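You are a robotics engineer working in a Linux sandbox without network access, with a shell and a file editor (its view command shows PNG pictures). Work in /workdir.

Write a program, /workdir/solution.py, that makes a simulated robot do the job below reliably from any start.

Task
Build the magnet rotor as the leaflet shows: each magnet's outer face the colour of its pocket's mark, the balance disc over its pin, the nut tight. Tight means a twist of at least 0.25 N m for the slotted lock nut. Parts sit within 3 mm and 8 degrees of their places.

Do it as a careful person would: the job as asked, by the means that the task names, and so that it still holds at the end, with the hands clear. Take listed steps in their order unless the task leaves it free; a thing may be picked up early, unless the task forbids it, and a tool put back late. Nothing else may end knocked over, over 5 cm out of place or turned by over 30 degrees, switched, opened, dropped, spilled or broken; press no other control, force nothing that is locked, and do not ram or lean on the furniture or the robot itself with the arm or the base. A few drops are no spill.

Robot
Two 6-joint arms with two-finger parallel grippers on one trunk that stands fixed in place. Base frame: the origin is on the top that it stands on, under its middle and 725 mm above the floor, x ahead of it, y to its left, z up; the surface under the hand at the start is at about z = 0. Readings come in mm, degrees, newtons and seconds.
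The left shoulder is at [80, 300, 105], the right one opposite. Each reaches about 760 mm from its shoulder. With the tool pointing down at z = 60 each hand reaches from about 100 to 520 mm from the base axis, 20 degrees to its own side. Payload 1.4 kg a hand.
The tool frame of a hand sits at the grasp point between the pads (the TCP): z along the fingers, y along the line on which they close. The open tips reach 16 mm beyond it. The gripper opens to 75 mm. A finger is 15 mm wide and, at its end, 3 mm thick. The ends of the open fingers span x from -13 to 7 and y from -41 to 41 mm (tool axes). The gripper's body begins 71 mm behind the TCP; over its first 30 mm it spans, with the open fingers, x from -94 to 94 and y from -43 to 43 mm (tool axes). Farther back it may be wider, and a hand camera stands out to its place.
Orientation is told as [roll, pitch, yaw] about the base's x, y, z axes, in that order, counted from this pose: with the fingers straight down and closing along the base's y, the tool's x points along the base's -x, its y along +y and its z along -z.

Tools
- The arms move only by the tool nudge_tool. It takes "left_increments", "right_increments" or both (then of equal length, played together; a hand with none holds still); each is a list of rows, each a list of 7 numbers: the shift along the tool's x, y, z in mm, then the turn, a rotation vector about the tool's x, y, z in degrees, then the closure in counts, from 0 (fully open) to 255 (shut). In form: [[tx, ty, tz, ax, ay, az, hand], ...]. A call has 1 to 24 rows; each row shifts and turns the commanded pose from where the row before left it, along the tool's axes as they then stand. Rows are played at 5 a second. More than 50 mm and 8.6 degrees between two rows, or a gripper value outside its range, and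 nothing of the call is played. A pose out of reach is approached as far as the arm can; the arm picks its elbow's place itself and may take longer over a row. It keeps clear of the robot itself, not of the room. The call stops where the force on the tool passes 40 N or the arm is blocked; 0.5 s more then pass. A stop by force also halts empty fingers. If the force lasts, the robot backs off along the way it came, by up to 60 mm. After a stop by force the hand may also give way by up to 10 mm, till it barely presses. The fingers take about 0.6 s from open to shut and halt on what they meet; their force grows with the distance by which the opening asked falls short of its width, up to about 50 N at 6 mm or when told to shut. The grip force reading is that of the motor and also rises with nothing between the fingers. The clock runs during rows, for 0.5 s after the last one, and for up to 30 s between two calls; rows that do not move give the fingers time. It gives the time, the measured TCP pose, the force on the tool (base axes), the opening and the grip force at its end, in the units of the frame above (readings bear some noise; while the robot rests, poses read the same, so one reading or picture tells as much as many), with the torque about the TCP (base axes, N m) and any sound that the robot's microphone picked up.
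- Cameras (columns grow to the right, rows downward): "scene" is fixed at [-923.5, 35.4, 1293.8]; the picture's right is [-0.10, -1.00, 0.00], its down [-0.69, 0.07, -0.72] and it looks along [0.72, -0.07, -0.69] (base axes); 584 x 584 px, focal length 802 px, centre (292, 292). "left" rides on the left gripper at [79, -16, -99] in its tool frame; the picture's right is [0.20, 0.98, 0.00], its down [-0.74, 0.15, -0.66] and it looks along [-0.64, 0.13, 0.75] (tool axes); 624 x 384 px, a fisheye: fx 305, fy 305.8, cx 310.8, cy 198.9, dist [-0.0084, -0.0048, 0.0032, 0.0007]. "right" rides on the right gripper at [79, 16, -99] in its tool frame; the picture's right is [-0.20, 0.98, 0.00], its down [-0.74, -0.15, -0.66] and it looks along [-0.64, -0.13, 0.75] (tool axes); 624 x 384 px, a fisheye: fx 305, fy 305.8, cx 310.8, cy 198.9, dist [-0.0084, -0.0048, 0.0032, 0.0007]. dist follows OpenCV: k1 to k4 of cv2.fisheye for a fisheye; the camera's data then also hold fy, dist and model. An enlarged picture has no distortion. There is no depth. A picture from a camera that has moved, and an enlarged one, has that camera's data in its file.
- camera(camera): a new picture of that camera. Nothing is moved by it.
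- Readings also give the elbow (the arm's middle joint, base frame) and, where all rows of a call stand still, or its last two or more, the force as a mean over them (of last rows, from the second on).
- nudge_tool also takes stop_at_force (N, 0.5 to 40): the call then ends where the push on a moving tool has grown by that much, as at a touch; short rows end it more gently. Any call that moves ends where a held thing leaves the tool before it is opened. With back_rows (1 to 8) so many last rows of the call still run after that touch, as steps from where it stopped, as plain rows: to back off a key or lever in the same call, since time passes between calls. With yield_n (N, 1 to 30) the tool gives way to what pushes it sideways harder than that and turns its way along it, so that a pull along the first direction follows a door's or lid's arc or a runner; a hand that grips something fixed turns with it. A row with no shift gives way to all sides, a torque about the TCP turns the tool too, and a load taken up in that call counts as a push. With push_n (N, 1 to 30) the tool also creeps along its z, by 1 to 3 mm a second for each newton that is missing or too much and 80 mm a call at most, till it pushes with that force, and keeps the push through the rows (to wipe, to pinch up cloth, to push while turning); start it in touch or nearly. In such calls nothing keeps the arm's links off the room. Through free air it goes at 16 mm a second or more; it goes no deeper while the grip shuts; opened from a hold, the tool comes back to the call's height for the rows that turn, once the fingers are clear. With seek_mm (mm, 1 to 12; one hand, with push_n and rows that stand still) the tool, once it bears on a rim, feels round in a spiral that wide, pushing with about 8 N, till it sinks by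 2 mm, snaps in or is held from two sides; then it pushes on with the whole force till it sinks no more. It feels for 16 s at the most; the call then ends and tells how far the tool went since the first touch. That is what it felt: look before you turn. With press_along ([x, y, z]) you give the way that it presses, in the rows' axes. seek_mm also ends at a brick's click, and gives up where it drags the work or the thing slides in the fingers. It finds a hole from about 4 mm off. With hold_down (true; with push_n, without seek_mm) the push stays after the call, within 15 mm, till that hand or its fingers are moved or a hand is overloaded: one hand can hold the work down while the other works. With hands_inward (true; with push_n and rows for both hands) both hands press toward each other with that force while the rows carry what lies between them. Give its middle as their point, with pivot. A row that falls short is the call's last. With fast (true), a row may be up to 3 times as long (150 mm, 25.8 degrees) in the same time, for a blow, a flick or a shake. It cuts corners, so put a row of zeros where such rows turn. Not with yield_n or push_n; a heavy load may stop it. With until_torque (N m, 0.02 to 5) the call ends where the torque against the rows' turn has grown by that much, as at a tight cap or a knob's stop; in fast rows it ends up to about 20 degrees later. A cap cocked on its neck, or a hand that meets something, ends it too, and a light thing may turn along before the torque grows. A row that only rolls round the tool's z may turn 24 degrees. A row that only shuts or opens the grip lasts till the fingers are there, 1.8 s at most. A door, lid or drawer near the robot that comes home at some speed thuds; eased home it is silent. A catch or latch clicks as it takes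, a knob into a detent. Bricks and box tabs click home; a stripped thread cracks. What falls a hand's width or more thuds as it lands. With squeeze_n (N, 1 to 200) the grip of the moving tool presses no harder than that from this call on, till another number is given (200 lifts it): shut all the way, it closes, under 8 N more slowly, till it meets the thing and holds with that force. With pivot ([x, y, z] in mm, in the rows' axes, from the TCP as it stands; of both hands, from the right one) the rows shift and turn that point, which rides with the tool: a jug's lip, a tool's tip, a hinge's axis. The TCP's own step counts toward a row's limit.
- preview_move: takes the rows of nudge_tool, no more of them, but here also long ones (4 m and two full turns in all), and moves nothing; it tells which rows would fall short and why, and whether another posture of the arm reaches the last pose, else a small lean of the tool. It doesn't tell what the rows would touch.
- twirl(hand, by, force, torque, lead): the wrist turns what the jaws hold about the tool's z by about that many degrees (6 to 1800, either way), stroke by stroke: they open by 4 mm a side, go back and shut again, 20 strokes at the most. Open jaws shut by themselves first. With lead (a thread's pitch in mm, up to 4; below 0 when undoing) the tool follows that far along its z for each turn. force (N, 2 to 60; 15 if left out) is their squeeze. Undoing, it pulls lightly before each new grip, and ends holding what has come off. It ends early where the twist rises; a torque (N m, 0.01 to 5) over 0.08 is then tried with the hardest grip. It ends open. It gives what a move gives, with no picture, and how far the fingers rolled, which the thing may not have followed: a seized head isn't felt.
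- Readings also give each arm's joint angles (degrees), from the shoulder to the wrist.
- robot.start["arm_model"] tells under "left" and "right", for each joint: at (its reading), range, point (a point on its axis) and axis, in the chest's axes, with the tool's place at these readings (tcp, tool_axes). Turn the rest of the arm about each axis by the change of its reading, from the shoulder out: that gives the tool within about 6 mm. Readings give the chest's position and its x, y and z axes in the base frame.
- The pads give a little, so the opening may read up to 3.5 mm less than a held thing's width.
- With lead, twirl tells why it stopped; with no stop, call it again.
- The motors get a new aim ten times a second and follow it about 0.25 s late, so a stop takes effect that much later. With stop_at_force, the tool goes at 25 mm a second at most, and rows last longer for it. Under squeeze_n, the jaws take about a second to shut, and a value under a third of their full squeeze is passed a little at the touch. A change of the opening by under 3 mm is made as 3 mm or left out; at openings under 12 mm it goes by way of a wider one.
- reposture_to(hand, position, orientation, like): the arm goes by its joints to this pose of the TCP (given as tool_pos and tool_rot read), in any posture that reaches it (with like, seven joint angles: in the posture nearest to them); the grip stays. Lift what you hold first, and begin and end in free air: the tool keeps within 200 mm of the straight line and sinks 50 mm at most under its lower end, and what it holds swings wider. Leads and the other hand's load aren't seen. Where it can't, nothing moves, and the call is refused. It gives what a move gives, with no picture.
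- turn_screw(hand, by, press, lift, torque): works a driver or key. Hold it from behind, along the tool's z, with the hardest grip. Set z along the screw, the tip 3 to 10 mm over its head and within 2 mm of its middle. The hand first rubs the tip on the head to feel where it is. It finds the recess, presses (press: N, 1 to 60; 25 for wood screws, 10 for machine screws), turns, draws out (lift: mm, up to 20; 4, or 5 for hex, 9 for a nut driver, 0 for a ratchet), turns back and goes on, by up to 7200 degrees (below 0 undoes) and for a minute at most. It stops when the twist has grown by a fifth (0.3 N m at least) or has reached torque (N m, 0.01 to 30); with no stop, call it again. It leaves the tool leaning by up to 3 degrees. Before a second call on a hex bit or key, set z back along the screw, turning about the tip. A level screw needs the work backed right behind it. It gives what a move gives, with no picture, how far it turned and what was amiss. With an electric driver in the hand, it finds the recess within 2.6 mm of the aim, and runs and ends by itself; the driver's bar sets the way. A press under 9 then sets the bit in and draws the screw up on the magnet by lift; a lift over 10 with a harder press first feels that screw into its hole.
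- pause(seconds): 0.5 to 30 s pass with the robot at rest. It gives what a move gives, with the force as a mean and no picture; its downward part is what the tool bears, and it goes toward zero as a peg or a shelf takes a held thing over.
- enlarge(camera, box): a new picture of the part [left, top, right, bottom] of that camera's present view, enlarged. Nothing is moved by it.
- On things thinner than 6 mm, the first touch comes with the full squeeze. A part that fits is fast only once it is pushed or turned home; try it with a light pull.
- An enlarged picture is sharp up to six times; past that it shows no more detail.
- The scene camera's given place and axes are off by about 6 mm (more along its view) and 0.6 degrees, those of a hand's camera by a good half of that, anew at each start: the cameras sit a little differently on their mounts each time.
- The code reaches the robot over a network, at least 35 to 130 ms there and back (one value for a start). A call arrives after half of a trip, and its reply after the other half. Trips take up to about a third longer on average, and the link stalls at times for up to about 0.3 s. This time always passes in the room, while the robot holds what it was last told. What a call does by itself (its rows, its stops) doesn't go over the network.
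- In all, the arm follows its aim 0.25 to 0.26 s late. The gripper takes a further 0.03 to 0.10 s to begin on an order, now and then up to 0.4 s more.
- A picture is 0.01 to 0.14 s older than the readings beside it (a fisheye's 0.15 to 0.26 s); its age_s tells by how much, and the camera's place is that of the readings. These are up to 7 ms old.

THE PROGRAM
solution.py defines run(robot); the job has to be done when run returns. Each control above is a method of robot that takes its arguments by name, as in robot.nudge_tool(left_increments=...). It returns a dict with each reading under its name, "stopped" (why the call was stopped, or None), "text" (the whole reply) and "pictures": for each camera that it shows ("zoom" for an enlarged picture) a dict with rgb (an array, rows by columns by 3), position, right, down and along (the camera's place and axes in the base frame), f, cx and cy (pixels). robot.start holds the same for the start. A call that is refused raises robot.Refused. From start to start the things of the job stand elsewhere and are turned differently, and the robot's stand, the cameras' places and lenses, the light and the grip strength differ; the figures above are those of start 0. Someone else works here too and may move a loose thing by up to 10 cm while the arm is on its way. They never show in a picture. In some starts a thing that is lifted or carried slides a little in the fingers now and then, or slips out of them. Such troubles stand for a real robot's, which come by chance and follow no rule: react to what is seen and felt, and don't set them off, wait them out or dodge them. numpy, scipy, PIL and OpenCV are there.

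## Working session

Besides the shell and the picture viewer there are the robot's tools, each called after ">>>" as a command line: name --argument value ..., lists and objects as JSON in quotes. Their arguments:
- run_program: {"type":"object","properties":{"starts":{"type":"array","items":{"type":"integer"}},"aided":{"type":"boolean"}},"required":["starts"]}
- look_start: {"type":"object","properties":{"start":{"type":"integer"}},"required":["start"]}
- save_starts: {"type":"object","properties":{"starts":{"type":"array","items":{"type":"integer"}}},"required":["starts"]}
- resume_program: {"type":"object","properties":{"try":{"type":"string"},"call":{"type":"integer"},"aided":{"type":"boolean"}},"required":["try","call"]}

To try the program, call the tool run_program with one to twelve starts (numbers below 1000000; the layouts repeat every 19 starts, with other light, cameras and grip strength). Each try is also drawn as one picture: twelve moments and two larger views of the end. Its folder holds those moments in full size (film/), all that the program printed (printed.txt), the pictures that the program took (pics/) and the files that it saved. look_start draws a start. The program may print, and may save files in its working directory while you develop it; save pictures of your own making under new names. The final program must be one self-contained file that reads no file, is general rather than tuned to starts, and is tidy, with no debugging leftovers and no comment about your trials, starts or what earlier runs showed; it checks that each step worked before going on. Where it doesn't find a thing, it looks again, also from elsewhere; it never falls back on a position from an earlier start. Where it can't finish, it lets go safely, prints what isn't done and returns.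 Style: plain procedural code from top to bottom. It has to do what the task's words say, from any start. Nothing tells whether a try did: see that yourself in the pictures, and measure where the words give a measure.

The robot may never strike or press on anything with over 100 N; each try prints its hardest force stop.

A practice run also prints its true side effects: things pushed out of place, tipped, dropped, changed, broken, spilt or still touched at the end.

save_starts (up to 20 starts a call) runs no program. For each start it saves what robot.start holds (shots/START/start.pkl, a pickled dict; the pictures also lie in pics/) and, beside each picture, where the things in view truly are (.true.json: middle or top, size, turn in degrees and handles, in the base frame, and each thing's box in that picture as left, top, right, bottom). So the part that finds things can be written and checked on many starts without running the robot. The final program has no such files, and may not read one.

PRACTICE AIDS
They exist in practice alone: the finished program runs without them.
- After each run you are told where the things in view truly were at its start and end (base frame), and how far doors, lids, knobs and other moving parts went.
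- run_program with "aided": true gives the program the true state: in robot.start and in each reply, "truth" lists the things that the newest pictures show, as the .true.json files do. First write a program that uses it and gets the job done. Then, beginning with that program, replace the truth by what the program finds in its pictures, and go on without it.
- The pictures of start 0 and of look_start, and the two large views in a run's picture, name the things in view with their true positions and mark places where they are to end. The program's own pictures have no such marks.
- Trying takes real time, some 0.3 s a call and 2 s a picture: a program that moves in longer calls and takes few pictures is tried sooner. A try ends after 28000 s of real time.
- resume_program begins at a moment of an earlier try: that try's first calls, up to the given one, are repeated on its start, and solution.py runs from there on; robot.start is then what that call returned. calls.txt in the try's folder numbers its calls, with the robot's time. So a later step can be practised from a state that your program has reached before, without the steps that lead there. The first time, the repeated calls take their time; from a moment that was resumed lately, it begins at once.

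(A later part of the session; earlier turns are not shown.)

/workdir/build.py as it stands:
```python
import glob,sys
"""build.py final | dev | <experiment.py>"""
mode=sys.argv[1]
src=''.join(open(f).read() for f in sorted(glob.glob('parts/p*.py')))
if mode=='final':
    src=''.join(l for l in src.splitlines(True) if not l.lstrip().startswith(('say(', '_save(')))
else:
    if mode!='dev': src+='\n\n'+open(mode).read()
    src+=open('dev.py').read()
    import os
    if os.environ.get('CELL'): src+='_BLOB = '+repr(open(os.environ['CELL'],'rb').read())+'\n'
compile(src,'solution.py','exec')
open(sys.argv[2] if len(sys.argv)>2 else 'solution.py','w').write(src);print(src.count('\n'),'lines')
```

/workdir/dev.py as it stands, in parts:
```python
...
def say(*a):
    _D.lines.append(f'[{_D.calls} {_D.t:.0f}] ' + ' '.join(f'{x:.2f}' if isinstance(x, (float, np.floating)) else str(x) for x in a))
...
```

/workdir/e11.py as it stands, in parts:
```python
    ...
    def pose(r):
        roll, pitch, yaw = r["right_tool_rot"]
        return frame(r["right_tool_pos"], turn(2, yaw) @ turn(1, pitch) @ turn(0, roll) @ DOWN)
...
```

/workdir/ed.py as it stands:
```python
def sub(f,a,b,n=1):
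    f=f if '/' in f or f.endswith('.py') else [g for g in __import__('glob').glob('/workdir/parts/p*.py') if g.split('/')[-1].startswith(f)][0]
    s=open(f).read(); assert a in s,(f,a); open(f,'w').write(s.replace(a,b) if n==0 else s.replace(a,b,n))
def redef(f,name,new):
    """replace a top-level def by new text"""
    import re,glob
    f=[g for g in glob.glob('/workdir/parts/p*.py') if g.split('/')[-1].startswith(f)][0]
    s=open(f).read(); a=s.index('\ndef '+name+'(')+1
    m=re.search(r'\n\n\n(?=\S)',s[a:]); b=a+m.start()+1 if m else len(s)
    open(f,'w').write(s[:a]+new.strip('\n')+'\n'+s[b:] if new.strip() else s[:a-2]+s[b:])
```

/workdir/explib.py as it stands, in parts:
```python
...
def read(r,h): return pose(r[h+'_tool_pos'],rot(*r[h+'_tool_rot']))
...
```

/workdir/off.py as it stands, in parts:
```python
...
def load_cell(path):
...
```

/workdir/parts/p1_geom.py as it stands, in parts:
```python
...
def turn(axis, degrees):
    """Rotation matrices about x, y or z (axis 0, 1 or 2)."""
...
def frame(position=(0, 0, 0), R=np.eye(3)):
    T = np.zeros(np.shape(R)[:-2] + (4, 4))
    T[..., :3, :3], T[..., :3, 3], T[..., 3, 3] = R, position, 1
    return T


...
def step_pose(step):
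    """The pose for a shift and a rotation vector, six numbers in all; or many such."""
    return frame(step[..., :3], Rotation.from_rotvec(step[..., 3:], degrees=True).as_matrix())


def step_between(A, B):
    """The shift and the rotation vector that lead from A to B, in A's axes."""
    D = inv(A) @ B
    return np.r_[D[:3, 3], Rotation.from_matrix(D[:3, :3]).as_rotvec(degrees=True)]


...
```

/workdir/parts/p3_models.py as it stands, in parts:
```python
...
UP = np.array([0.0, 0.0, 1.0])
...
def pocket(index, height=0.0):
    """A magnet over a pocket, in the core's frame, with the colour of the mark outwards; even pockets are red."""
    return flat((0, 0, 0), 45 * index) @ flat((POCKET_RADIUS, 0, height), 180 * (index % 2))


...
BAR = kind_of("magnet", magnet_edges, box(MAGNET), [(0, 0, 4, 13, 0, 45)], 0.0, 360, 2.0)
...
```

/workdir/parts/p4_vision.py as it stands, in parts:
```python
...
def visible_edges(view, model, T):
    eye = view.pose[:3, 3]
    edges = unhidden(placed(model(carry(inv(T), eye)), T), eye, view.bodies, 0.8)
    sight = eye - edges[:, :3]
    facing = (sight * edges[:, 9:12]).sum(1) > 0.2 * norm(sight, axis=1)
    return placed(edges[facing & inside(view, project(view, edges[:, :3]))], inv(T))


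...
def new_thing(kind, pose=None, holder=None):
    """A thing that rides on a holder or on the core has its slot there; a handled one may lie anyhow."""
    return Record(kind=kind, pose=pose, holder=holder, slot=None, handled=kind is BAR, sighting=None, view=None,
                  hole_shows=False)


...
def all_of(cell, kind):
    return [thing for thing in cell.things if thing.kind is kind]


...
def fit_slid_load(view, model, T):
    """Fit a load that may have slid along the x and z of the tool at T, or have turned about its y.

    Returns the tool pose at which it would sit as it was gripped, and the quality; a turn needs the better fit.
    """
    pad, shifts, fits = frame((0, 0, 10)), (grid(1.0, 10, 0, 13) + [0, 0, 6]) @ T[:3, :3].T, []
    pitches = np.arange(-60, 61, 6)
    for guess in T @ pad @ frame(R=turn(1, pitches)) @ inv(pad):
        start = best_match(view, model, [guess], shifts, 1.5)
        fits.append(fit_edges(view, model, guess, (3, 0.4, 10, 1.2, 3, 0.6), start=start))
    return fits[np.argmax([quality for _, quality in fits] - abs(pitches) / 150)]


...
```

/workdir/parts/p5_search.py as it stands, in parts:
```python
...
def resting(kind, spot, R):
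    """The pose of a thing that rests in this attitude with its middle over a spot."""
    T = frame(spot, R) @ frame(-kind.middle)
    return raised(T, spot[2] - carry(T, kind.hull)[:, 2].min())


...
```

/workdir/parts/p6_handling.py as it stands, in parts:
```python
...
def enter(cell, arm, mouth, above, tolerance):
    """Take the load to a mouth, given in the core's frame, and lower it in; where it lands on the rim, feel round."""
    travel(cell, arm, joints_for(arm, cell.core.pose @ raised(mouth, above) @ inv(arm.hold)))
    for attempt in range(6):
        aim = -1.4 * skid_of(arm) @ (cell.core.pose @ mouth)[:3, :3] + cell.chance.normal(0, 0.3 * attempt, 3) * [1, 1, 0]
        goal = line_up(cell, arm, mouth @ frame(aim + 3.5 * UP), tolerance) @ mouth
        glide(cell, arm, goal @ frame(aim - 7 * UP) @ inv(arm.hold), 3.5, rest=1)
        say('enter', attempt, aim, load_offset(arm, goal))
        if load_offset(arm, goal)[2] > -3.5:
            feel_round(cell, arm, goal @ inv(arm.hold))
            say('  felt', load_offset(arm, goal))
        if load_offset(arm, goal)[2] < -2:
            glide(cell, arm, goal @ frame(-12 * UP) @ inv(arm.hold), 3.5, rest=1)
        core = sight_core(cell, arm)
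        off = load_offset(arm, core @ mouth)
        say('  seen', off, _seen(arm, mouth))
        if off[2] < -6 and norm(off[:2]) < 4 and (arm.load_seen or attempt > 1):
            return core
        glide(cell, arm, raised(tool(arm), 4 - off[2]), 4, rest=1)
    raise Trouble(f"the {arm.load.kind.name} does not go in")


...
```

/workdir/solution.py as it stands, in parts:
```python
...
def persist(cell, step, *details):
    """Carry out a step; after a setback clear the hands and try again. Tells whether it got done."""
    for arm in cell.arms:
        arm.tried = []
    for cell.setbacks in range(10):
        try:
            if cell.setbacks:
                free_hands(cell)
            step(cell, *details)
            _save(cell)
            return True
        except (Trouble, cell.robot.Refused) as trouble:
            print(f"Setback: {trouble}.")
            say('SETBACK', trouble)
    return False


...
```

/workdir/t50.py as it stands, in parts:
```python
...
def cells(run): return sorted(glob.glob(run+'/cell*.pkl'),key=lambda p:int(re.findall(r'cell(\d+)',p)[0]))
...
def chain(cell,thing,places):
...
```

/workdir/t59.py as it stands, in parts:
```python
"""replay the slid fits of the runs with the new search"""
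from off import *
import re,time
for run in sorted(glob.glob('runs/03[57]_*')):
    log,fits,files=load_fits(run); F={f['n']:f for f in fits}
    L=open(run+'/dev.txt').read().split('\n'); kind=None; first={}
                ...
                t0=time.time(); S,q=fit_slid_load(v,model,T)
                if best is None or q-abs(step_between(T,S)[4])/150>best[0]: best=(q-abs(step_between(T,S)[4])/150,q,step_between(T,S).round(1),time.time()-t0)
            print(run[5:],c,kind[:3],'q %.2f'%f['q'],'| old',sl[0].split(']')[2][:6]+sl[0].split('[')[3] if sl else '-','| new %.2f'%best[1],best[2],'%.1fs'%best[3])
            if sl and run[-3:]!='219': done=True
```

```bash
cd /workdir && python - <<'EOF'
from ed import *
sub('p4',"""    return fits[np.argmax([quality for _, quality in fits] - abs(pitches) / 150)]
""","""    margins = [(2 * quality - 1) * len(visible_edges(view, model, pose)) for pose, quality in fits]
    say('margins', np.round(margins).astype(int))
    return fits[np.argmax(margins - abs(pitches))]
""")
sub('p4',"and the quality; a turn needs the better fit.","and the quality.\n    The greater the turn, the more edges must bear it out.")
s=open('t59.py').read()
s=s.replace("from off import *","from off import *\nimport off as _o\n_o.say=lambda *a: (M.append(a[1]))\nM=[]")
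s=s.replace("'%.1fs'%best[3])","'%.1fs'%best[3], M[-1] if abs(best[2][4])>4 and 0 else '')")
s=s.replace("if best is None or q-abs(step_between(T,S)[4])/150>best[0]: best=(q-abs(step_between(T,S)[4])/150,","sc=(M[-1]-abs(np.arange(-60,61,6))).max()\n                if best is None or sc>best[0]: mm=M[-1]; best=(sc,")
s=s.replace("M[-1] if abs(best[2][4])>4 and 0 else ''","mm[7:19]")
open('t59.py','w').write(s)
EOF
python t59.py | awk '{print}' | grep -E "start(214|225|155|158|212|215|221|157) |219 (197|239|241|247|271)" | sed -E 's/\| old[^|]*//' | cut -c1-170
```

```text
035_start155 369 mag q 0.65 | new 1.00 [ 0.6  0.1  0.6 -0.3 -4.6 -0. ] 1.3s [ 25  45  45  24  30  26  -4  -8 -10 -12  -9 -27]
035_start157 276 mag q 0.19 | new 0.71 [ 0.3  0.1  1.4 -0.3 -0.7 -0. ] 0.7s [ -2   4  13  13  15  -1 -41 -25 -27 -28 -32 -37]
035_start158 194 mag q 0.67 | new 0.96 [ 0.8  0.  -1.1 -0.5 -4.9  0.1] 1.1s [ 15  38  42  14  29   6 -14 -15 -16 -15 -20 -37]
035_start158 418 loc q 0.72 | new 0.83 [-0.8 -0.  -0.7 -0.   0.6  0. ] 1.6s [ 12  15  24  69 -17 -14 -17 -23  -6   3  -6  -2]
037_start212 59 mag q 0.41 | new 1.00 [ 3.7 -0.1 11.1  0.2 -0.6 -0. ] 1.4s [ -8  62  99  99  99  -4 -20   5  10  11  -3  -2]
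037_start212 225 mag q 0.50 | new 0.95 [-0.  -0.2  5.6  0.4 -1.6  0. ] 1.3s [ 11  41  80  79  79 -10 -10 -13   0  -3  -7 -25]
037_start212 359 mag q 0.65 | new 0.98 [ 0.2 -0.   1.  -0.6 -1.5 -0. ] 1.4s [  3  45  85  56  58  11 -12 -12 -16  -7  -7 -27]
037_start212 369 mag q 0.67 | new 1.00 [ 0.3 -0.1  0.9 -0.5 -1.6 -0. ] 1.3s [  3  49  89  57  58  17  16  15  15  -9  -7 -27]
037_start212 372 mag q 0.65 | new 0.99 [ 0.3 -0.   1.  -0.5 -1.5 -0. ] 1.5s [  9  49  87  57  58  21  -8  13   9  -5  -7 -24]
037_start212 379 mag q 0.66 | new 1.00 [ 0.3 -0.1  0.9 -0.5 -1.6 -0. ] 1.3s [  7  49  89  57  51  24  27  30   0  -9  -7 -29]
037_start212 388 mag q 0.65 | new 1.00 [ 0.6  0.1  1.1 -0.5 -4.4  0.1] 0.9s [ 15  45  45  21  30 -39  -2  -1  -8  -9 -11 -29]
037_start212 486 loc q 0.81 | new 0.87 [-1.4 -0.  -1.4 -0.   2.7 -0. ] 1.3s [ -2  20  36  81  75  56  40 -16  -9 -29 -35 -35]
037_start214 83 mag q 1.00 | new 1.00 [-0.6  0.1 -2.1 -0.3 -0.7  0. ] 1.0s [  2   1  62  62  46 -12 -45 -47 -49 -58 -53 -60]
037_start214 284 mag q 0.72 | new 0.92 [ 1.5 -0.  -1.2  0.1 -0.2 -0. ] 1.1s [ 7 30 35 45 34  7  6 20 18 15 12 12]
037_start214 289 mag q 0.62 | new 0.78 [ 0.7 -0.1 -0.1  0.2 -0.9  0. ] 0.9s [  3  16  20  21   9   6   9  25  22 -28 -30  14]
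037_start215 195 mag q 0.68 | new 0.96 [ 1.3  0.1 -2.1 -0.8 -4.5  0.1] 1.3s [ 15  46  45  18  31  32  -4 -12 -18 -11 -30 -34]
037_start215 243 mag q 0.63 | new 0.99 [-2.6  0.2 -1.1  0.5 -0.2  0.2] 1.2s [-21 -11  72  69  40   8  -6 -46 -44 -43 -36 -38]
037_start215 303 mag q 0.45 | new 0.88 [ 0.9 -0.2 -0.   1.  -1.1 -0. ] 1.1s [38 41 44 42  9  6  4  0  5  5  7  9]
037_start215 386 loc q 0.72 | new 0.80 [ 0.1 -0.1 -0.5  0.2  0.5  0. ] 1.7s [-16 -14  32  65  62 -11  -6 -17  -1   3 -23 -16]
037_start219 197 mag q 0.39 | new 1.00 [ 1.3 -0.2 15.9 -0.2  0.2  0.1] 1.4s [ -1  63  98  98  98   3 -14 -14  -2  -2  -4  -3]
037_start219 239 mag q 0.22 | new 0.96 [ 0.5 -0.1  7.2  0.5 37.6 -0.2] 1.2s [-8 -8 -5 -4 -4 -3 -1  6 36 44 50 51]
037_start219 241 mag q 0.21 | new 1.00 [ 0.5 -0.   7.3  0.4 38.  -0.2] 1.2s [-9 -7 -5 -5 -4 -1 -1  5 34 51 53 45]
037_start219 247 mag q 0.28 | new 1.00 [ 0.6 -0.1  6.9  0.2 39.   0. ] 1.4s [-22 -19 -19 -16 -17 -16 -16   2  67  84  83  82]
037_start219 271 mag q 0.23 | new 1.00 [ 0.7 -0.   6.8  0.2 38.9  0. ] 1.2s [-10  -6  -5  -4  -4 -26 -21  -6  69  84  83  82]
037_start221 241 mag q 0.69 | new 0.91 [-1.7 -0.  -0.7 -0.2 -1.5 -0.2] 1.4s [ 65  73  80  80  62  58  27  10 -13  -3 -19 -30]
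037_start221 246 mag q 0.72 | new 0.94 [-0.8  0.1 -1.4 -0.2 -0.2  0. ] 1.2s [ 37  38  51  46  45  25  21  -3 -11 -26 -34 -26]
037_start221 284 mag q 0.72 | new 0.79 [ 0.4 -0.1  0.6  0.9 -0.3 -0.1] 1.2s [ 5 24 29 31 17 11  3  7 14 12  9 10]
037_start221 291 mag q 0.58 | new 0.63 [ 0.3 -0.1  0.7  0.5 -0.1 -0. ] 0.8s [  2   7   8   9   5   6 -38 -23 -25 -26 -27 -32]
037_start225 273 mag q 0.69 | new 0.89 [ 3.  -0.2  1.6 -0.4 -0.3 -0.2] 1.4s [34 69 95 92 84 65 47 28 16  8 -8 -9]
037_start225 276 mag q 0.60 | new 0.95 [ 3.4 -0.1  1.1 -0.3 -0.1 -0.1] 1.2s [ 31  42  54  57  48  31  12  -6 -12 -21 -25 -32]
037_start225 301 mag q 0.71 | new 0.75 [ 0.2  0.  -0.6 -0.4 -0.5  0.1] 0.8s [11 19 20 25 15  8 24 23 23 21 21 21]
037_start225 308 mag q 0.70 | new 0.80 [ 0.3  0.  -0.7 -0.2 -0.6  0. ] 0.8s [11 19 24 30 22  9 23 23 24 22 20 19]
037_start225 315 mag q 0.69 | new 0.78 [ 0.3  0.  -0.7 -0.3 -0.5  0.1] 1.1s [10 22 22 27 25 10 24 23 24 22 20 22]
037_start225 318 mag q 0.66 | new 0.67 [ 0.1  0.  -0.5 -0.3 -0.3  0.1] 0.9s [ 7 14 14 14 16  8 23 22 20 19 14 14]
```

```bash
cd /workdir && python - <<'EOF'
from ed import *
sub('p6',"""        if off[2] < -6 and norm(off[:2]) < 4 and (arm.load_seen or attempt > 1):
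""","""        astray = norm((step_pose(off) @ frame(-off[2] * UP))[:2, 3])
        if off[2] < -6 and astray < 4 and (arm.load_seen or attempt > 1):
""")
sub('p4',"    say('margins', np.round(margins).astype(int))\n","")
EOF
cat t52.py; grep -E "colours|fetch|stage" runs/037_start219/dev.txt | tail -4 | cut -c1-200
```

```text
import t50,off
from t50 import *
from multiprocessing import Pool
def one(k):
    rng=np.random.default_rng(k);out=[]
    cell=load_cell(cells(RUNS[k])[1]);M=all_of(cell,BAR);base=list(cell.things)
    if k in (7,18,3):
      for kind in (DISC,NUT):
        th=all_of(cell,kind)[0];T=th.pose
        out.append(f'{k} {kind.name} '+chain(cell,th,[flat((0,0,0 if kind is DISC else 18),a) for a in range(0,360,30)]));th.pose=T
    n=0
    while n<5:
        src=M[rng.integers(8)];keep=[m for m in M if m is not src and rng.random()<.5]
        cell.things=[t for t in base if t.kind is not BAR or t in keep]
        c=src.pose[:3,3] if rng.random()<.7 else (src.pose+(cell.core.pose-src.pose)*rng.random()*1.2)[:3,3]
        p=np.r_[c[:2]+rng.normal(0,45,2),0];R=turn(2,rng.uniform(0,360))@LYING[rng.choice(4,p=[.35,.35,.15,.15])]
        m=new_thing(BAR)
        for z in (0,19):
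            m.pose=resting(BAR,p+z*UP,R);g=gaps(carry(raised(m.pose,.5),np.vstack([BAR.hull,BAR.middle])),[b for b in obstacles(cell,cell.arms[0],m)]+[[*cell.arms[0].foot[:2],0,*s] for s in FOOT]).min()
            if g>0: break
        if g<=0: continue
        cell.things.append(m);n+=1;idx=int(rng.integers(8));t=time.time();T=m.pose
        s=chain(cell,m,[pocket(idx,-22)])
        out.append(f'{k} {p[:2].round()} z{z} {"flat" if abs(R[2,0])>.9 else "edge"} yaw {heading(T[:3,2]):.0f} p{idx} {s} {time.time()-t:.0f}s')
    return out
if __name__=='__main__':
    with Pool(2) as P:
        for o in P.imap(one,sorted(RUNS)): print('\n'.join(o),flush=True)
[600 1082] colours [ 260. -120.   21.] [ 262.1 -112.3    8.2] [-1.  -0.1 -0. ] [1091.6  659.3 1173.5] [ 0.4 28.8 32.6] []
[601 1082] fetch 0.00 23.78 0.00
[618 1133] colours [ 260. -120.   21.] [ 262.3 -111.     6.7] [-1.   0.2 -0. ] [1126.2  603.3 1163.4] [ 8.1 17.3 50.3] []
[619 1133] fetch 0.00 23.78 0.00
```

```bash
cd /workdir && cat t50.py | head -40; cat > t60.py <<'EOF'
from t50 import *
cell=load_cell(cells('runs/037_start219')[-1])
print([ (t.kind.name,t.pose[:3,3].round()) for t in cell.things+cell.missing], cell.filled)
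for m in list(cell.missing): cell.missing.remove(m)
for m in all_of(cell,BAR): cell.things.remove(m)
for yaw in (-40,50):
    m=new_thing(BAR); m.pose=resting(BAR,np.array([263,-113.,0]),turn(2,yaw)@turn(1,90)); cell.things.append(m)
    print(yaw,chain(cell,m,[pocket(7,-22)])); cell.things.remove(m)
EOF
python t60.py
```

```text
from off import *
import off,re,time,sys
off.say=say=lambda *a:None
def cells(run): return sorted(glob.glob(run+'/cell*.pkl'),key=lambda p:int(re.findall(r'cell(\d+)',p)[0]))
def rake_plan(cell,thing):
    hooks, grasps, middle = hooks_of(thing), grasps_of(thing), carry(thing.pose, thing.kind.middle)
    for spot in bare_spots(cell, thing, middle, 12):
        way = np.linspace(np.zeros(3), (spot - middle) * [1, 1, 0], 13)
        poses, room = [shifted(thing.pose, step) for step in way], elbow_room(cell, thing, middle + way)
        if room.min() >= min(room[0], thing.kind.radius) and ease(cell, grasps, poses[-1], HOVER, thing).max() > 18:
            scores = np.min([ease_on_bench(cell, hooks, thing, T) for T in poses[::4]], axis=0)
            if scores.max() > 0: return poses[-1]
def chain(cell,thing,places):
    out=''
    for _ in range(6):
        grasps = grasps_of(thing)
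        take = ease_of_taking(cell, grasps, thing)
        take *= thing.kind is BAR or take.max() > 9
        give = np.array([ease_of_giving(cell, grasps, thing, place) for place in places])
        direct = np.minimum(take, give)
        if direct.max()>7: return out+f'D{direct.max():.0f}'
        plan = choose_stage(cell, thing, grasps, take, (give * (give > 7)).max(0))
        if plan is None:
            T=rake_plan(cell,thing)
            if T is None: return out+f'FAIL(take {take.max():.0f})'
            out+=f'rake{apart(T,thing.pose):.0f} ';thing.pose=T
        else: out+=('up' if plan[2][2,2]>.9 else 'lie')+f'{take[plan[0],grasps.index(plan[1])]:.0f} ';thing.pose=plan[2];thing.holder=None
    return out+'LOOP'
RUNS={int(r.split('start')[1])%19:r for r in sorted(glob.glob('runs/036_*'))+sorted(glob.glob('runs/035_*'))}
if __name__=='__main__':
  for k in sorted(RUNS):
    cell=load_cell(cells(RUNS[k])[1]);t=time.time();s=''
    for kind in (DISC,NUT):
        th=all_of(cell,kind)[0];T=th.pose
        s+=' | '+chain(cell,th,[flat((0,0,0 if kind is DISC else 18),a) for a in range(0,360,30)]);th.pose=T
    g=grasps_of(all_of(cell,BAR)[0]);M=all_of(cell,BAR)
    take=np.array([ease_of_taking(cell,g,m) for m in M]);give=np.array([ease_of_giving(cell,g,M[0],pocket(i,-22)) for i in range(8)])
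    sc=np.minimum(take[:,None],give).max((2,3));r,c=linear_sum_assignment(sc+20*(sc>7),maximize=True)
    print(k,[len(viewpoints(cell,a,cell.core)) for a in cell.arms],s,'pairs',sc[r,c].astype(int),f'{time.time()-t:.0f}s',flush=True)
[('balance disc', array([ 40., 147.,   0.])), ('rotor core', array([ 334., -161.,   99.])), ('magnet holder', array([ 518., -232.,    0.])), ('magnet holder', array([292.,   4.,   0.])), ('lock nut', array([ 251., -292.,    0.])), ('magnet', array([ 249., -130.,    7.]))] {0, 1, 2, 3, 4, 5, 6}
-40 up15 D22
50 lie23 up15 D22
```

```bash
cd /workdir && cp -r parts parts_v5 && python build.py e10.py && sed -i 's/for cell.setbacks in range(10):/for cell.setbacks in range(6):/' solution.py
```

```text
2256 lines
```

>>> run_program --starts '[162,164,165,166,167,170,174,176,177,178]' --aided true

```text
start 162: the program ran to its end; ended at 1484 s after 842 calls; force stops 0; side effects: none; picture: runs/038_start162/film.png
truly, at the start (base frame, mm): rotor magnet middle [255.0, -8.0, 27.0], turned -41.0 degrees; rotor magnet middle [297.0, 41.0, 27.0], turned 139.0 degrees; rotor magnet middle [291.0, -39.0, 27.0], turned -41.0 degrees; rotor magnet middle [333.0, 9.0, 27.0], turned -41.0 degrees; rotor magnet middle [482.0, -219.0, 27.0], turned 109.0 degrees; rotor magnet middle [542.0, -198.0, 27.0], turned -71.0 degrees; rotor magnet middle [498.0, -264.0, 27.0], turned -71.0 degrees; rotor magnet middle [558.0, -243.0, 27.0], turned 109.0 degrees; balance disc middle [44.0, 138.0, 9.0], turned -29.0 degrees; slotted lock nut middle [250.0, -291.0, 7.0], turned -13.0 degrees; rotor core middle [332.0, -163.0, 84.0], turned -45.0 degrees; magnet holder middle [520.0, -231.0, 10.0], turned -71.0 degrees; magnet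 holder middle [294.0, 1.0, 10.0], turned -41.0 degrees; leaflet middle [520.0, 61.0, 133.0], turned -49.0 degrees
truly, at the end (base frame, mm): rotor magnet middle [362.0, -195.0, 76.0], turned -48.0 degrees; rotor magnet middle [330.0, -207.0, 76.0], turned 88.0 degrees; balance disc middle [332.0, -163.0, 108.0], turned -47.0 degrees; slotted lock nut middle [332.0, -163.0, 124.0], turned -76.0 degrees; rotor core middle [332.0, -163.0, 84.0], turned -48.0 degrees
Setback: the magnet slipped out of the fingers.
Setback: the magnet slipped out of the fingers.
Setback: the magnet slipped out of the fingers.
Setback: the magnet slipped out of the fingers.
Setback: the magnet slipped out of the fingers.
Setback: the magnet slipped out of the fingers.
Setback: the magnet slipped out of the fingers.
Setback: no arm can handle the magnet where it is.
Setback: the magnet slipped out of the fingers.
Setback: the balance disc slipped out of the fingers.
Setback: the balance disc lies otherwise than thought.
Setback: the lock nut slipped out of the fingers.
The rotor is built.

start 164: the program ran to its end; ended at 1452 s after 819 calls; force stops 0; side effects: none; picture: runs/038_start164/film.png
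truly, at the start (base frame, mm): rotor magnet middle [285.0, -121.0, 27.0], turned -41.0 degrees; rotor magnet middle [327.0, -72.0, 27.0], turned 139.0 degrees; rotor magnet middle [321.0, -152.0, 27.0], turned -41.0 degrees; rotor magnet middle [363.0, -104.0, 27.0], turned -41.0 degrees; rotor magnet middle [443.0, -402.0, 27.0], turned 130.0 degrees; rotor magnet middle [492.0, -360.0, 27.0], turned -50.0 degrees; rotor magnet middle [474.0, -438.0, 27.0], turned -50.0 degrees; rotor magnet middle [523.0, -397.0, 27.0], turned 130.0 degrees; balance disc middle [189.0, -7.0, 9.0], turned -151.0 degrees; slotted lock nut middle [662.0, -212.0, 7.0], turned -69.0 degrees; rotor core middle [403.0, -233.0, 84.0], turned -45.0 degrees; magnet holder middle [483.0, -399.0, 10.0], turned -50.0 degrees; magnet holder middle [324.0, -112.0, 10.0], turned -41.0 degrees; leaflet middle [513.0, 54.0, 133.0], turned -54.0 degrees
truly, at the end (base frame, mm): rotor magnet middle [370.0, -263.0, 76.0], turned -138.0 degrees; rotor magnet middle [373.0, -201.0, 76.0], turned 132.0 degrees; rotor magnet middle [436.0, -204.0, 76.0], turned 42.0 degrees; rotor magnet middle [447.0, -236.0, 76.0], turned 177.0 degrees; rotor magnet middle [405.0, -189.0, 76.0], turned -94.0 degrees; rotor magnet middle [359.0, -231.0, 76.0], turned -3.0 degrees; rotor magnet middle [432.0, -266.0, 76.0], turned -49.0 degrees; rotor magnet middle [401.0, -277.0, 76.0], turned 87.0 degrees; balance disc middle [403.0, -233.0, 108.0], turned -47.0 degrees; slotted lock nut middle [403.0, -233.0, 124.0], turned -70.0 degrees; rotor core middle [403.0, -233.0, 84.0], turned -48.0 degrees; magnet holder middle [483.0, -399.0, 10.0], turned -50.0 degrees
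Setback: the magnet slipped out of the fingers.
Setback: the magnet slipped out of the fingers.
Setback: the magnet slipped out of the fingers.
Setback: the magnet slipped out of the fingers.
Setback: the magnet slipped out of the fingers.
Setback: the magnet slipped out of the fingers.
Setback: the magnet slipped out of the fingers.
Setback: the magnet lies otherwise than thought.
Setback: the magnet slipped out of the fingers.
Setback: the balance disc slipped out of the fingers.
Setback: the lock nut slipped out of the fingers.
The rotor is built.

start 165: the program ran to its end; ended at 1983 s after 1578 calls; force stops 0; side effects: none; picture: runs/038_start165/film.png
truly, at the start (base frame, mm): rotor magnet middle [350.0, 373.0, 27.0], turned -103.0 degrees; rotor magnet middle [412.0, 359.0, 27.0], turned 77.0 degrees; rotor magnet middle [339.0, 327.0, 27.0], turned -103.0 degrees; rotor magnet middle [401.0, 312.0, 27.0], turned -103.0 degrees; rotor magnet middle [105.0, 127.0, 27.0], turned 66.0 degrees; rotor magnet middle [164.0, 102.0, 27.0], turned -114.0 degrees; rotor magnet middle [86.0, 83.0, 27.0], turned -114.0 degrees; rotor magnet middle [144.0, 58.0, 27.0], turned 66.0 degrees; balance disc middle [538.0, 450.0, 9.0], turned -35.0 degrees; slotted lock nut middle [379.0, 16.0, 7.0], turned -58.0 degrees; magnet holder middle [376.0, 343.0, 10.0], turned -103.0 degrees; rotor core middle [332.0, 163.0, 84.0], turned -135.0 degrees; oil seal middle [224.0, -371.0, 8.0], turned -21.0 degrees; oil seal middle [280.0, -427.0, 8.0], turned 62.0 degrees; oil seal middle [170.0, -425.0, 8.0], turned 145.0 degrees; rotor bench stock tray middle [198.0, -453.0, 23.0], turned -135.0 degrees
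truly, at the end (base frame, mm): balance disc middle [333.0, 163.0, 108.0], turned -137.0 degrees; slotted lock nut middle [75.0, -180.0, 19.0], turned -144.0 degrees; rotor bench stock tray middle [198.0, -453.0, 23.0], turned -135.0 degrees; oil seal middle [170.0, -425.0, 8.0], turned 145.0 degrees; oil seal middle [224.0, -371.0, 8.0], turned -21.0 degrees; oil seal middle [226.0, -480.0, 8.0], turned -132.0 degrees; oil seal middle [280.0, -427.0, 8.0], turned 62.0 degrees; oil seal middle [116.0, -478.0, 8.0], turned -49.0 degrees; oil seal middle [172.0, -534.0, 8.0], turned 34.0 degrees; magnet holder middle [376.0, 343.0, 10.0], turned -103.0 degrees; rotor core middle [332.0, 163.0, 84.0], turned -135.0 degrees
Setback: the magnet slipped out of the fingers.
Setback: the magnet slipped out of the fingers.
Setback: the magnet slipped out of the fingers.
Setback: the magnet slipped out of the fingers.
Setback: the magnet slipped out of the fingers.
Setback: the magnet slipped out of the fingers.
Setback: the magnet slipped out of the fingers.
Setback: the magnet slipped out of the fingers.
Setback: the balance disc slipped out of the fingers.
Setback: the balance disc lies otherwise than thought.
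Setback: the lock nut slipped out of the fingers.
Setback: the lock nut is not to be found.
Setback: the lock nut is not to be found.
Setback: the lock nut is not to be found.
Setback: the lock nut is not to be found.
Setback: the lock nut is not to be found.
Not done: the lock nut.

start 166: the program ran to its end; ended at 1598 s after 851 calls; force stops 0; side effects: none; picture: runs/038_start166/film.png
truly, at the start (base frame, mm): rotor magnet middle [351.0, 408.0, 27.0], turned -133.0 degrees; rotor magnet middle [398.0, 365.0, 27.0], turned 47.0 degrees; rotor magnet middle [318.0, 373.0, 27.0], turned -133.0 degrees; rotor magnet middle [365.0, 330.0, 27.0], turned -133.0 degrees; rotor magnet middle [228.0, 38.0, 27.0], turned 39.0 degrees; rotor magnet middle [268.0, -12.0, 27.0], turned -141.0 degrees; rotor magnet middle [191.0, 8.0, 27.0], turned -141.0 degrees; rotor magnet middle [231.0, -42.0, 27.0], turned 39.0 degrees; balance disc middle [543.0, 480.0, 9.0], turned 62.0 degrees; slotted lock nut middle [79.0, -121.0, 7.0], turned 120.0 degrees; magnet holder middle [358.0, 369.0, 10.0], turned -133.0 degrees; rotor core middle [332.0, 163.0, 84.0], turned -135.0 degrees; oil seal middle [224.0, -371.0, 8.0], turned -21.0 degrees; oil seal middle [280.0, -427.0, 8.0], turned 62.0 degrees; magnet holder middle [229.0, -2.0, 10.0], turned -141.0 degrees; leaflet middle [586.0, 12.0, 133.0], turned -116.0 degrees
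truly, at the end (base frame, mm): rotor magnet middle [300.0, 133.0, 76.0], turned -138.0 degrees; rotor magnet middle [330.0, 119.0, 76.0], turned 88.0 degrees; balance disc middle [332.0, 163.0, 108.0], turned -138.0 degrees; slotted lock nut middle [332.0, 163.0, 124.0], turned 74.0 degrees; rotor bench stock tray middle [198.0, -453.0, 23.0], turned -135.0 degrees; oil seal middle [226.0, -480.0, 8.0], turned -132.0 degrees; oil seal middle [224.0, -371.0, 8.0], turned -21.0 degrees; oil seal middle [280.0, -427.0, 8.0], turned 62.0 degrees; oil seal middle [116.0, -478.0, 8.0], turned -49.0 degrees; oil seal middle [172.0, -534.0, 8.0], turned 34.0 degrees; magnet holder middle [358.0, 369.0, 10.0], turned -133.0 degrees; rotor core middle [332.0, 163.0, 84.0], turned -138.0 degrees
Setback: the magnet slipped out of the fingers.
Setback: the magnet slipped out of the fingers.
Setback: the magnet slipped out of the fingers.
Setback: the magnet slipped out of the fingers.
Setback: the magnet slipped out of the fingers.
Setback: the magnet slipped out of the fingers.
Setback: the magnet slipped out of the fingers.
Setback: the magnet slipped out of the fingers.
Setback: the magnet is not where it was.
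Setback: no arm can handle the magnet where it is.
Setback: the balance disc slipped out of the fingers.
Setback: the lock nut slipped out of the fingers.
The rotor is built.

start 167: the program ran to its end; ended at 1402 s after 746 calls; force stops 0; side effects: none; picture: runs/038_start167/film.png
truly, at the start (base frame, mm): rotor magnet middle [96.0, -86.0, 27.0], turned -31.0 degrees; rotor magnet middle [129.0, -31.0, 27.0], turned 149.0 degrees; rotor magnet middle [137.0, -111.0, 27.0], turned -31.0 degrees; rotor magnet middle [170.0, -56.0, 27.0], turned -31.0 degrees; rotor magnet middle [346.0, -328.0, 27.0], turned 163.0 degrees; rotor magnet middle [364.0, -267.0, 27.0], turned -17.0 degrees; rotor magnet middle [392.0, -342.0, 27.0], turned -17.0 degrees; rotor magnet middle [410.0, -281.0, 27.0], turned 163.0 degrees; balance disc middle [194.0, 165.0, 9.0], turned -107.0 degrees; slotted lock nut middle [523.0, -240.0, 7.0], turned -39.0 degrees; magnet holder middle [378.0, -305.0, 10.0], turned -17.0 degrees; rotor core middle [297.0, -127.0, 84.0], turned -45.0 degrees; leaflet middle [539.0, 87.0, 133.0], turned -43.0 degrees; magnet holder middle [133.0, -71.0, 10.0], turned -31.0 degrees
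truly, at the end (base frame, mm): rotor magnet middle [294.0, -171.0, 76.0], turned 87.0 degrees; rotor magnet middle [268.0, -95.0, 76.0], turned 132.0 degrees; rotor magnet middle [326.0, -160.0, 76.0], turned -48.0 degrees; rotor magnet middle [253.0, -126.0, 76.0], turned -3.0 degrees; rotor magnet middle [264.0, -156.0, 76.0], turned -138.0 degrees; balance disc middle [297.0, -127.0, 108.0], turned -50.0 degrees; slotted lock nut middle [297.0, -127.0, 124.0], turned -11.0 degrees; magnet holder middle [378.0, -305.0, 10.0], turned -17.0 degrees; rotor core middle [297.0, -127.0, 84.0], turned -48.0 degrees
Setback: the magnet slipped out of the fingers.
Setback: the magnet slipped out of the fingers.
Setback: the magnet slipped out of the fingers.
Setback: the magnet slipped out of the fingers.
Setback: the magnet slipped out of the fingers.
Setback: the magnet slipped out of the fingers.
Setback: the magnet slipped out of the fingers.
Setback: the magnet slipped out of the fingers.
Setback: the balance disc slipped out of the fingers.
The rotor is built.

start 170: the program ran to its end; ended at 2571 s after 1755 calls; force stops 0; side effects: none; picture: runs/038_start170/film.png
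truly, at the start (base frame, mm): rotor magnet middle [514.0, 123.0, 27.0], turned -156.0 degrees; rotor magnet middle [539.0, 65.0, 27.0], turned 24.0 degrees; rotor magnet middle [470.0, 104.0, 27.0], turned -156.0 degrees; rotor magnet middle [495.0, 46.0, 27.0], turned -156.0 degrees; rotor magnet middle [203.0, 81.0, 27.0], turned 9.0 degrees; rotor magnet middle [213.0, 18.0, 27.0], turned -171.0 degrees; rotor magnet middle [156.0, 73.0, 27.0], turned -171.0 degrees; rotor magnet middle [166.0, 10.0, 27.0], turned 9.0 degrees; balance disc middle [677.0, 10.0, 9.0], turned 92.0 degrees; slotted lock nut middle [84.0, -81.0, 7.0], turned -85.0 degrees; leaflet middle [470.0, -320.0, 133.0], turned -161.0 degrees; rotor core middle [350.0, -20.0, 84.0], turned 180.0 degrees; magnet holder middle [504.0, 84.0, 10.0], turned -156.0 degrees; magnet holder middle [184.0, 45.0, 10.0], turned -171.0 degrees
truly, at the end (base frame, mm): balance disc middle [350.0, -20.0, 108.0], turned -179.0 degrees; slotted lock nut middle [178.0, -121.0, 19.0], turned -49.0 degrees; leaflet middle [470.0, -320.0, 133.0], turned -161.0 degrees
Setback: the magnet slipped out of the fingers.
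Setback: the magnet slipped out of the fingers.
Setback: the magnet slipped out of the fingers.
Setback: the magnet slipped out of the fingers.
Setback: the magnet slipped out of the fingers.
Setback: the magnet slipped out of the fingers.
Setback: the magnet lies otherwise than thought.
Setback: no arm can handle the magnet where it is.
Setback: no arm can handle the magnet where it is.
Setback: the magnet slipped out of the fingers.
Setback: no arm can handle the magnet where it is.
Setback: the balance disc slipped out of the fingers.
Setback: the right arm was stopped on its way.
Setback: the lock nut slipped out of the fingers.
Setback: the lock nut is not to be found.
Setback: the lock nut is not to be found.
Setback: the lock nut is not to be found.
Setback: the lock nut is not to be found.
Setback: the lock nut is not to be found.
Not done: the lock nut.

start 174: the program ran to its end; ended at 1836 s after 1014 calls; force stops 0; side effects: none; picture: runs/038_start174/film.png
truly, at the start (base frame, mm): rotor magnet middle [524.0, 146.0, 27.0], turned -158.0 degrees; rotor magnet middle [548.0, 87.0, 27.0], turned 22.0 degrees; rotor magnet middle [479.0, 129.0, 27.0], turned -158.0 degrees; rotor magnet middle [503.0, 69.0, 27.0], turned -158.0 degrees; rotor magnet middle [174.0, 30.0, 27.0], turned -4.0 degrees; rotor magnet middle [169.0, -34.0, 27.0], turned 176.0 degrees; rotor magnet middle [126.0, 33.0, 27.0], turned 176.0 degrees; rotor magnet middle [122.0, -31.0, 27.0], turned -4.0 degrees; balance disc middle [694.0, -142.0, 9.0], turned 165.0 degrees; slotted lock nut middle [155.0, -166.0, 7.0], turned -18.0 degrees; leaflet middle [436.0, -365.0, 133.0], turned -174.0 degrees; rotor core middle [350.0, -20.0, 84.0], turned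 180.0 degrees; magnet holder middle [513.0, 108.0, 10.0], turned -158.0 degrees; magnet holder middle [148.0, -1.0, 10.0], turned 176.0 degrees
truly, at the end (base frame, mm): rotor magnet middle [317.0, -49.0, 76.0], turned 43.0 degrees; rotor magnet middle [348.0, -64.0, 76.0], turned -92.0 degrees; rotor magnet middle [380.0, -52.0, 76.0], turned 131.0 degrees; balance disc middle [350.0, -20.0, 108.0], turned 176.0 degrees; slotted lock nut middle [350.0, -20.0, 124.0], turned -126.0 degrees; leaflet middle [436.0, -365.0, 133.0], turned -174.0 degrees
Setback: the magnet slipped out of the fingers.
Setback: the magnet slipped out of the fingers.
Setback: the magnet slipped out of the fingers.
Setback: the magnet slipped out of the fingers.
Setback: the magnet slipped out of the fingers.
Setback: the magnet slipped out of the fingers.
Setback: the magnet slipped out of the fingers.
Setback: the magnet slipped out of the fingers.
Setback: the magnet is not where it was.
Setback: the balance disc slipped out of the fingers.
Setback: the balance disc slipped out of the fingers.
Setback: the lock nut slipped out of the fingers.
The rotor is built.

start 176: the program ran to its end; ended at 1504 s after 835 calls; force stops 0; side effects: pm magnet5 was dropped, not set down; pm magnet1 was dropped, not set down; pm magnet7 was dropped, not set down; picture: runs/038_start176/film.png
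truly, at the start (base frame, mm): rotor magnet middle [203.0, -150.0, 27.0], turned -12.0 degrees; rotor magnet middle [216.0, -87.0, 27.0], turned 168.0 degrees; rotor magnet middle [250.0, -159.0, 27.0], turned -12.0 degrees; rotor magnet middle [263.0, -97.0, 27.0], turned -12.0 degrees; rotor magnet middle [534.0, -299.0, 27.0], turned 115.0 degrees; rotor magnet middle [592.0, -272.0, 27.0], turned -65.0 degrees; rotor magnet middle [554.0, -342.0, 27.0], turned -65.0 degrees; rotor magnet middle [612.0, -315.0, 27.0], turned 115.0 degrees; balance disc middle [148.0, 63.0, 9.0], turned 82.0 degrees; slotted lock nut middle [504.0, -403.0, 7.0], turned 71.0 degrees; leaflet middle [539.0, 49.0, 133.0], turned -44.0 degrees; rotor core middle [403.0, -233.0, 84.0], turned -45.0 degrees; magnet holder middle [233.0, -123.0, 10.0], turned -12.0 degrees
truly, at the end (base frame, mm): rotor magnet middle [373.0, -201.0, 76.0], turned 132.0 degrees; rotor magnet middle [446.0, -235.0, 76.0], turned 177.0 degrees; rotor magnet middle [359.0, -232.0, 76.0], turned -3.0 degrees; rotor magnet middle [370.0, -264.0, 76.0], turned -138.0 degrees; rotor magnet middle [436.0, -204.0, 76.0], turned 42.0 degrees; rotor magnet middle [401.0, -278.0, 76.0], turned 87.0 degrees; rotor magnet middle [405.0, -190.0, 76.0], turned -93.0 degrees; balance disc middle [403.0, -234.0, 108.0], turned -48.0 degrees; slotted lock nut middle [403.0, -234.0, 124.0], turned -173.0 degrees; rotor core middle [403.0, -234.0, 84.0], turned -48.0 degrees
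Setback: the magnet slipped out of the fingers.
Setback: the magnet slipped out of the fingers.
Setback: the magnet slipped out of the fingers.
Setback: the magnet slipped out of the fingers.
Setback: the magnet slipped out of the fingers.
Setback: the magnet slipped out of the fingers.
Setback: the magnet slipped out of the fingers.
Setback: the balance disc slipped out of the fingers.
Setback: the lock nut slipped out of the fingers.
The rotor is built.

start 177: the program ran to its end; ended at 1286 s after 643 calls; force stops 0; side effects: pm magnet1 was dropped, not set down; pm magnet5 was dropped, not set down; picture: runs/038_start177/film.png
truly, at the start (base frame, mm): rotor magnet middle [118.0, -29.0, 27.0], turned -74.0 degrees; rotor magnet middle [180.0, -12.0, 27.0], turned 106.0 degrees; rotor magnet middle [131.0, -75.0, 27.0], turned -74.0 degrees; rotor magnet middle [193.0, -58.0, 27.0], turned -74.0 degrees; rotor magnet middle [392.0, -306.0, 27.0], turned 116.0 degrees; rotor magnet middle [449.0, -277.0, 27.0], turned -64.0 degrees; rotor magnet middle [414.0, -349.0, 27.0], turned -64.0 degrees; rotor magnet middle [471.0, -320.0, 27.0], turned 116.0 degrees; balance disc middle [150.0, 173.0, 9.0], turned 43.0 degrees; slotted lock nut middle [490.0, -414.0, 7.0], turned 98.0 degrees; magnet holder middle [431.0, -313.0, 10.0], turned -64.0 degrees; rotor core middle [297.0, -198.0, 84.0], turned -45.0 degrees; leaflet middle [444.0, -16.0, 133.0], turned -36.0 degrees; magnet holder middle [156.0, -43.0, 10.0], turned -74.0 degrees
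truly, at the end (base frame, mm): rotor magnet middle [341.0, -198.0, 76.0], turned 180.0 degrees; rotor magnet middle [297.0, -154.0, 76.0], turned -90.0 degrees; rotor magnet middle [253.0, -198.0, 76.0], turned 1.0 degrees; rotor magnet middle [266.0, -229.0, 76.0], turned -135.0 degrees; rotor magnet middle [328.0, -167.0, 76.0], turned 47.0 degrees; rotor magnet middle [284.0, 257.0, 4.0], turned 134.0 degrees; rotor magnet middle [328.0, -229.0, 76.0], turned -45.0 degrees; rotor magnet middle [266.0, -167.0, 76.0], turned 135.0 degrees; balance disc middle [150.0, 173.0, 9.0], turned 43.0 degrees; slotted lock nut middle [490.0, -414.0, 7.0], turned 98.0 degrees; rotor core middle [297.0, -198.0, 84.0], turned -45.0 degrees; magnet holder middle [431.0, -314.0, 10.0], turned -63.0 degrees
Setback: the magnet slipped out of the fingers.
Setback: the magnet slipped out of the fingers.
Setback: the magnet slipped out of the fingers.
Setback: the magnet slipped out of the fingers.
Setback: the magnet slipped out of the fingers.
Setback: the magnet slipped out of the fingers.
Setback: the magnet slipped out of the fingers.
Setback: no arm can handle the magnet where it is.
Setback: the magnet is not where it was.
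Setback: no arm can handle the magnet where it is.
Setback: the magnet slipped out of the fingers.
Setback: the magnet lies otherwise than thought.
Setback: the magnet slipped out of the fingers.
Not done: blue-out magnet 4, the balance disc, the lock nut.

start 178: the program ran to its end; ended at 1429 s after 752 calls; force stops 0; side effects: none; picture: runs/038_start178/film.png
truly, at the start (base frame, mm): rotor magnet middle [244.0, -7.0, 27.0], turned -107.0 degrees; rotor magnet middle [306.0, -26.0, 27.0], turned 73.0 degrees; rotor magnet middle [230.0, -53.0, 27.0], turned -107.0 degrees; rotor magnet middle [292.0, -72.0, 27.0], turned -107.0 degrees; rotor magnet middle [208.0, -327.0, 27.0], turned 76.0 degrees; rotor magnet middle [270.0, -342.0, 27.0], turned -104.0 degrees; rotor magnet middle [197.0, -374.0, 27.0], turned -104.0 degrees; rotor magnet middle [259.0, -389.0, 27.0], turned 76.0 degrees; balance disc middle [258.0, 204.0, 9.0], turned -57.0 degrees; slotted lock nut middle [137.0, -252.0, 7.0], turned 103.0 degrees; rotor core middle [270.0, -200.0, 84.0], turned -90.0 degrees; leaflet middle [547.0, -126.0, 133.0], turned -97.0 degrees; magnet holder middle [233.0, -358.0, 10.0], turned -104.0 degrees; magnet holder middle [268.0, -39.0, 10.0], turned -107.0 degrees
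truly, at the end (base frame, mm): rotor magnet middle [300.0, -232.0, 76.0], turned 132.0 degrees; rotor magnet middle [268.0, -244.0, 76.0], turned -93.0 degrees; balance disc middle [270.0, -200.0, 108.0], turned -93.0 degrees; slotted lock nut middle [271.0, -200.0, 124.0], turned -4.0 degrees; magnet holder middle [233.0, -358.0, 10.0], turned -104.0 degrees; rotor core middle [271.0, -200.0, 84.0], turned -93.0 degrees
Setback: the magnet slipped out of the fingers.
Setback: the magnet slipped out of the fingers.
Setback: the magnet slipped out of the fingers.
Setback: the magnet slipped out of the fingers.
Setback: the magnet slipped out of the fingers.
Setback: the magnet slipped out of the fingers.
Setback: the magnet slipped out of the fingers.
Setback: the magnet slipped out of the fingers.
Setback: the balance disc slipped out of the fingers.
Setback: the lock nut slipped out of the fingers.
The rotor is built.
```

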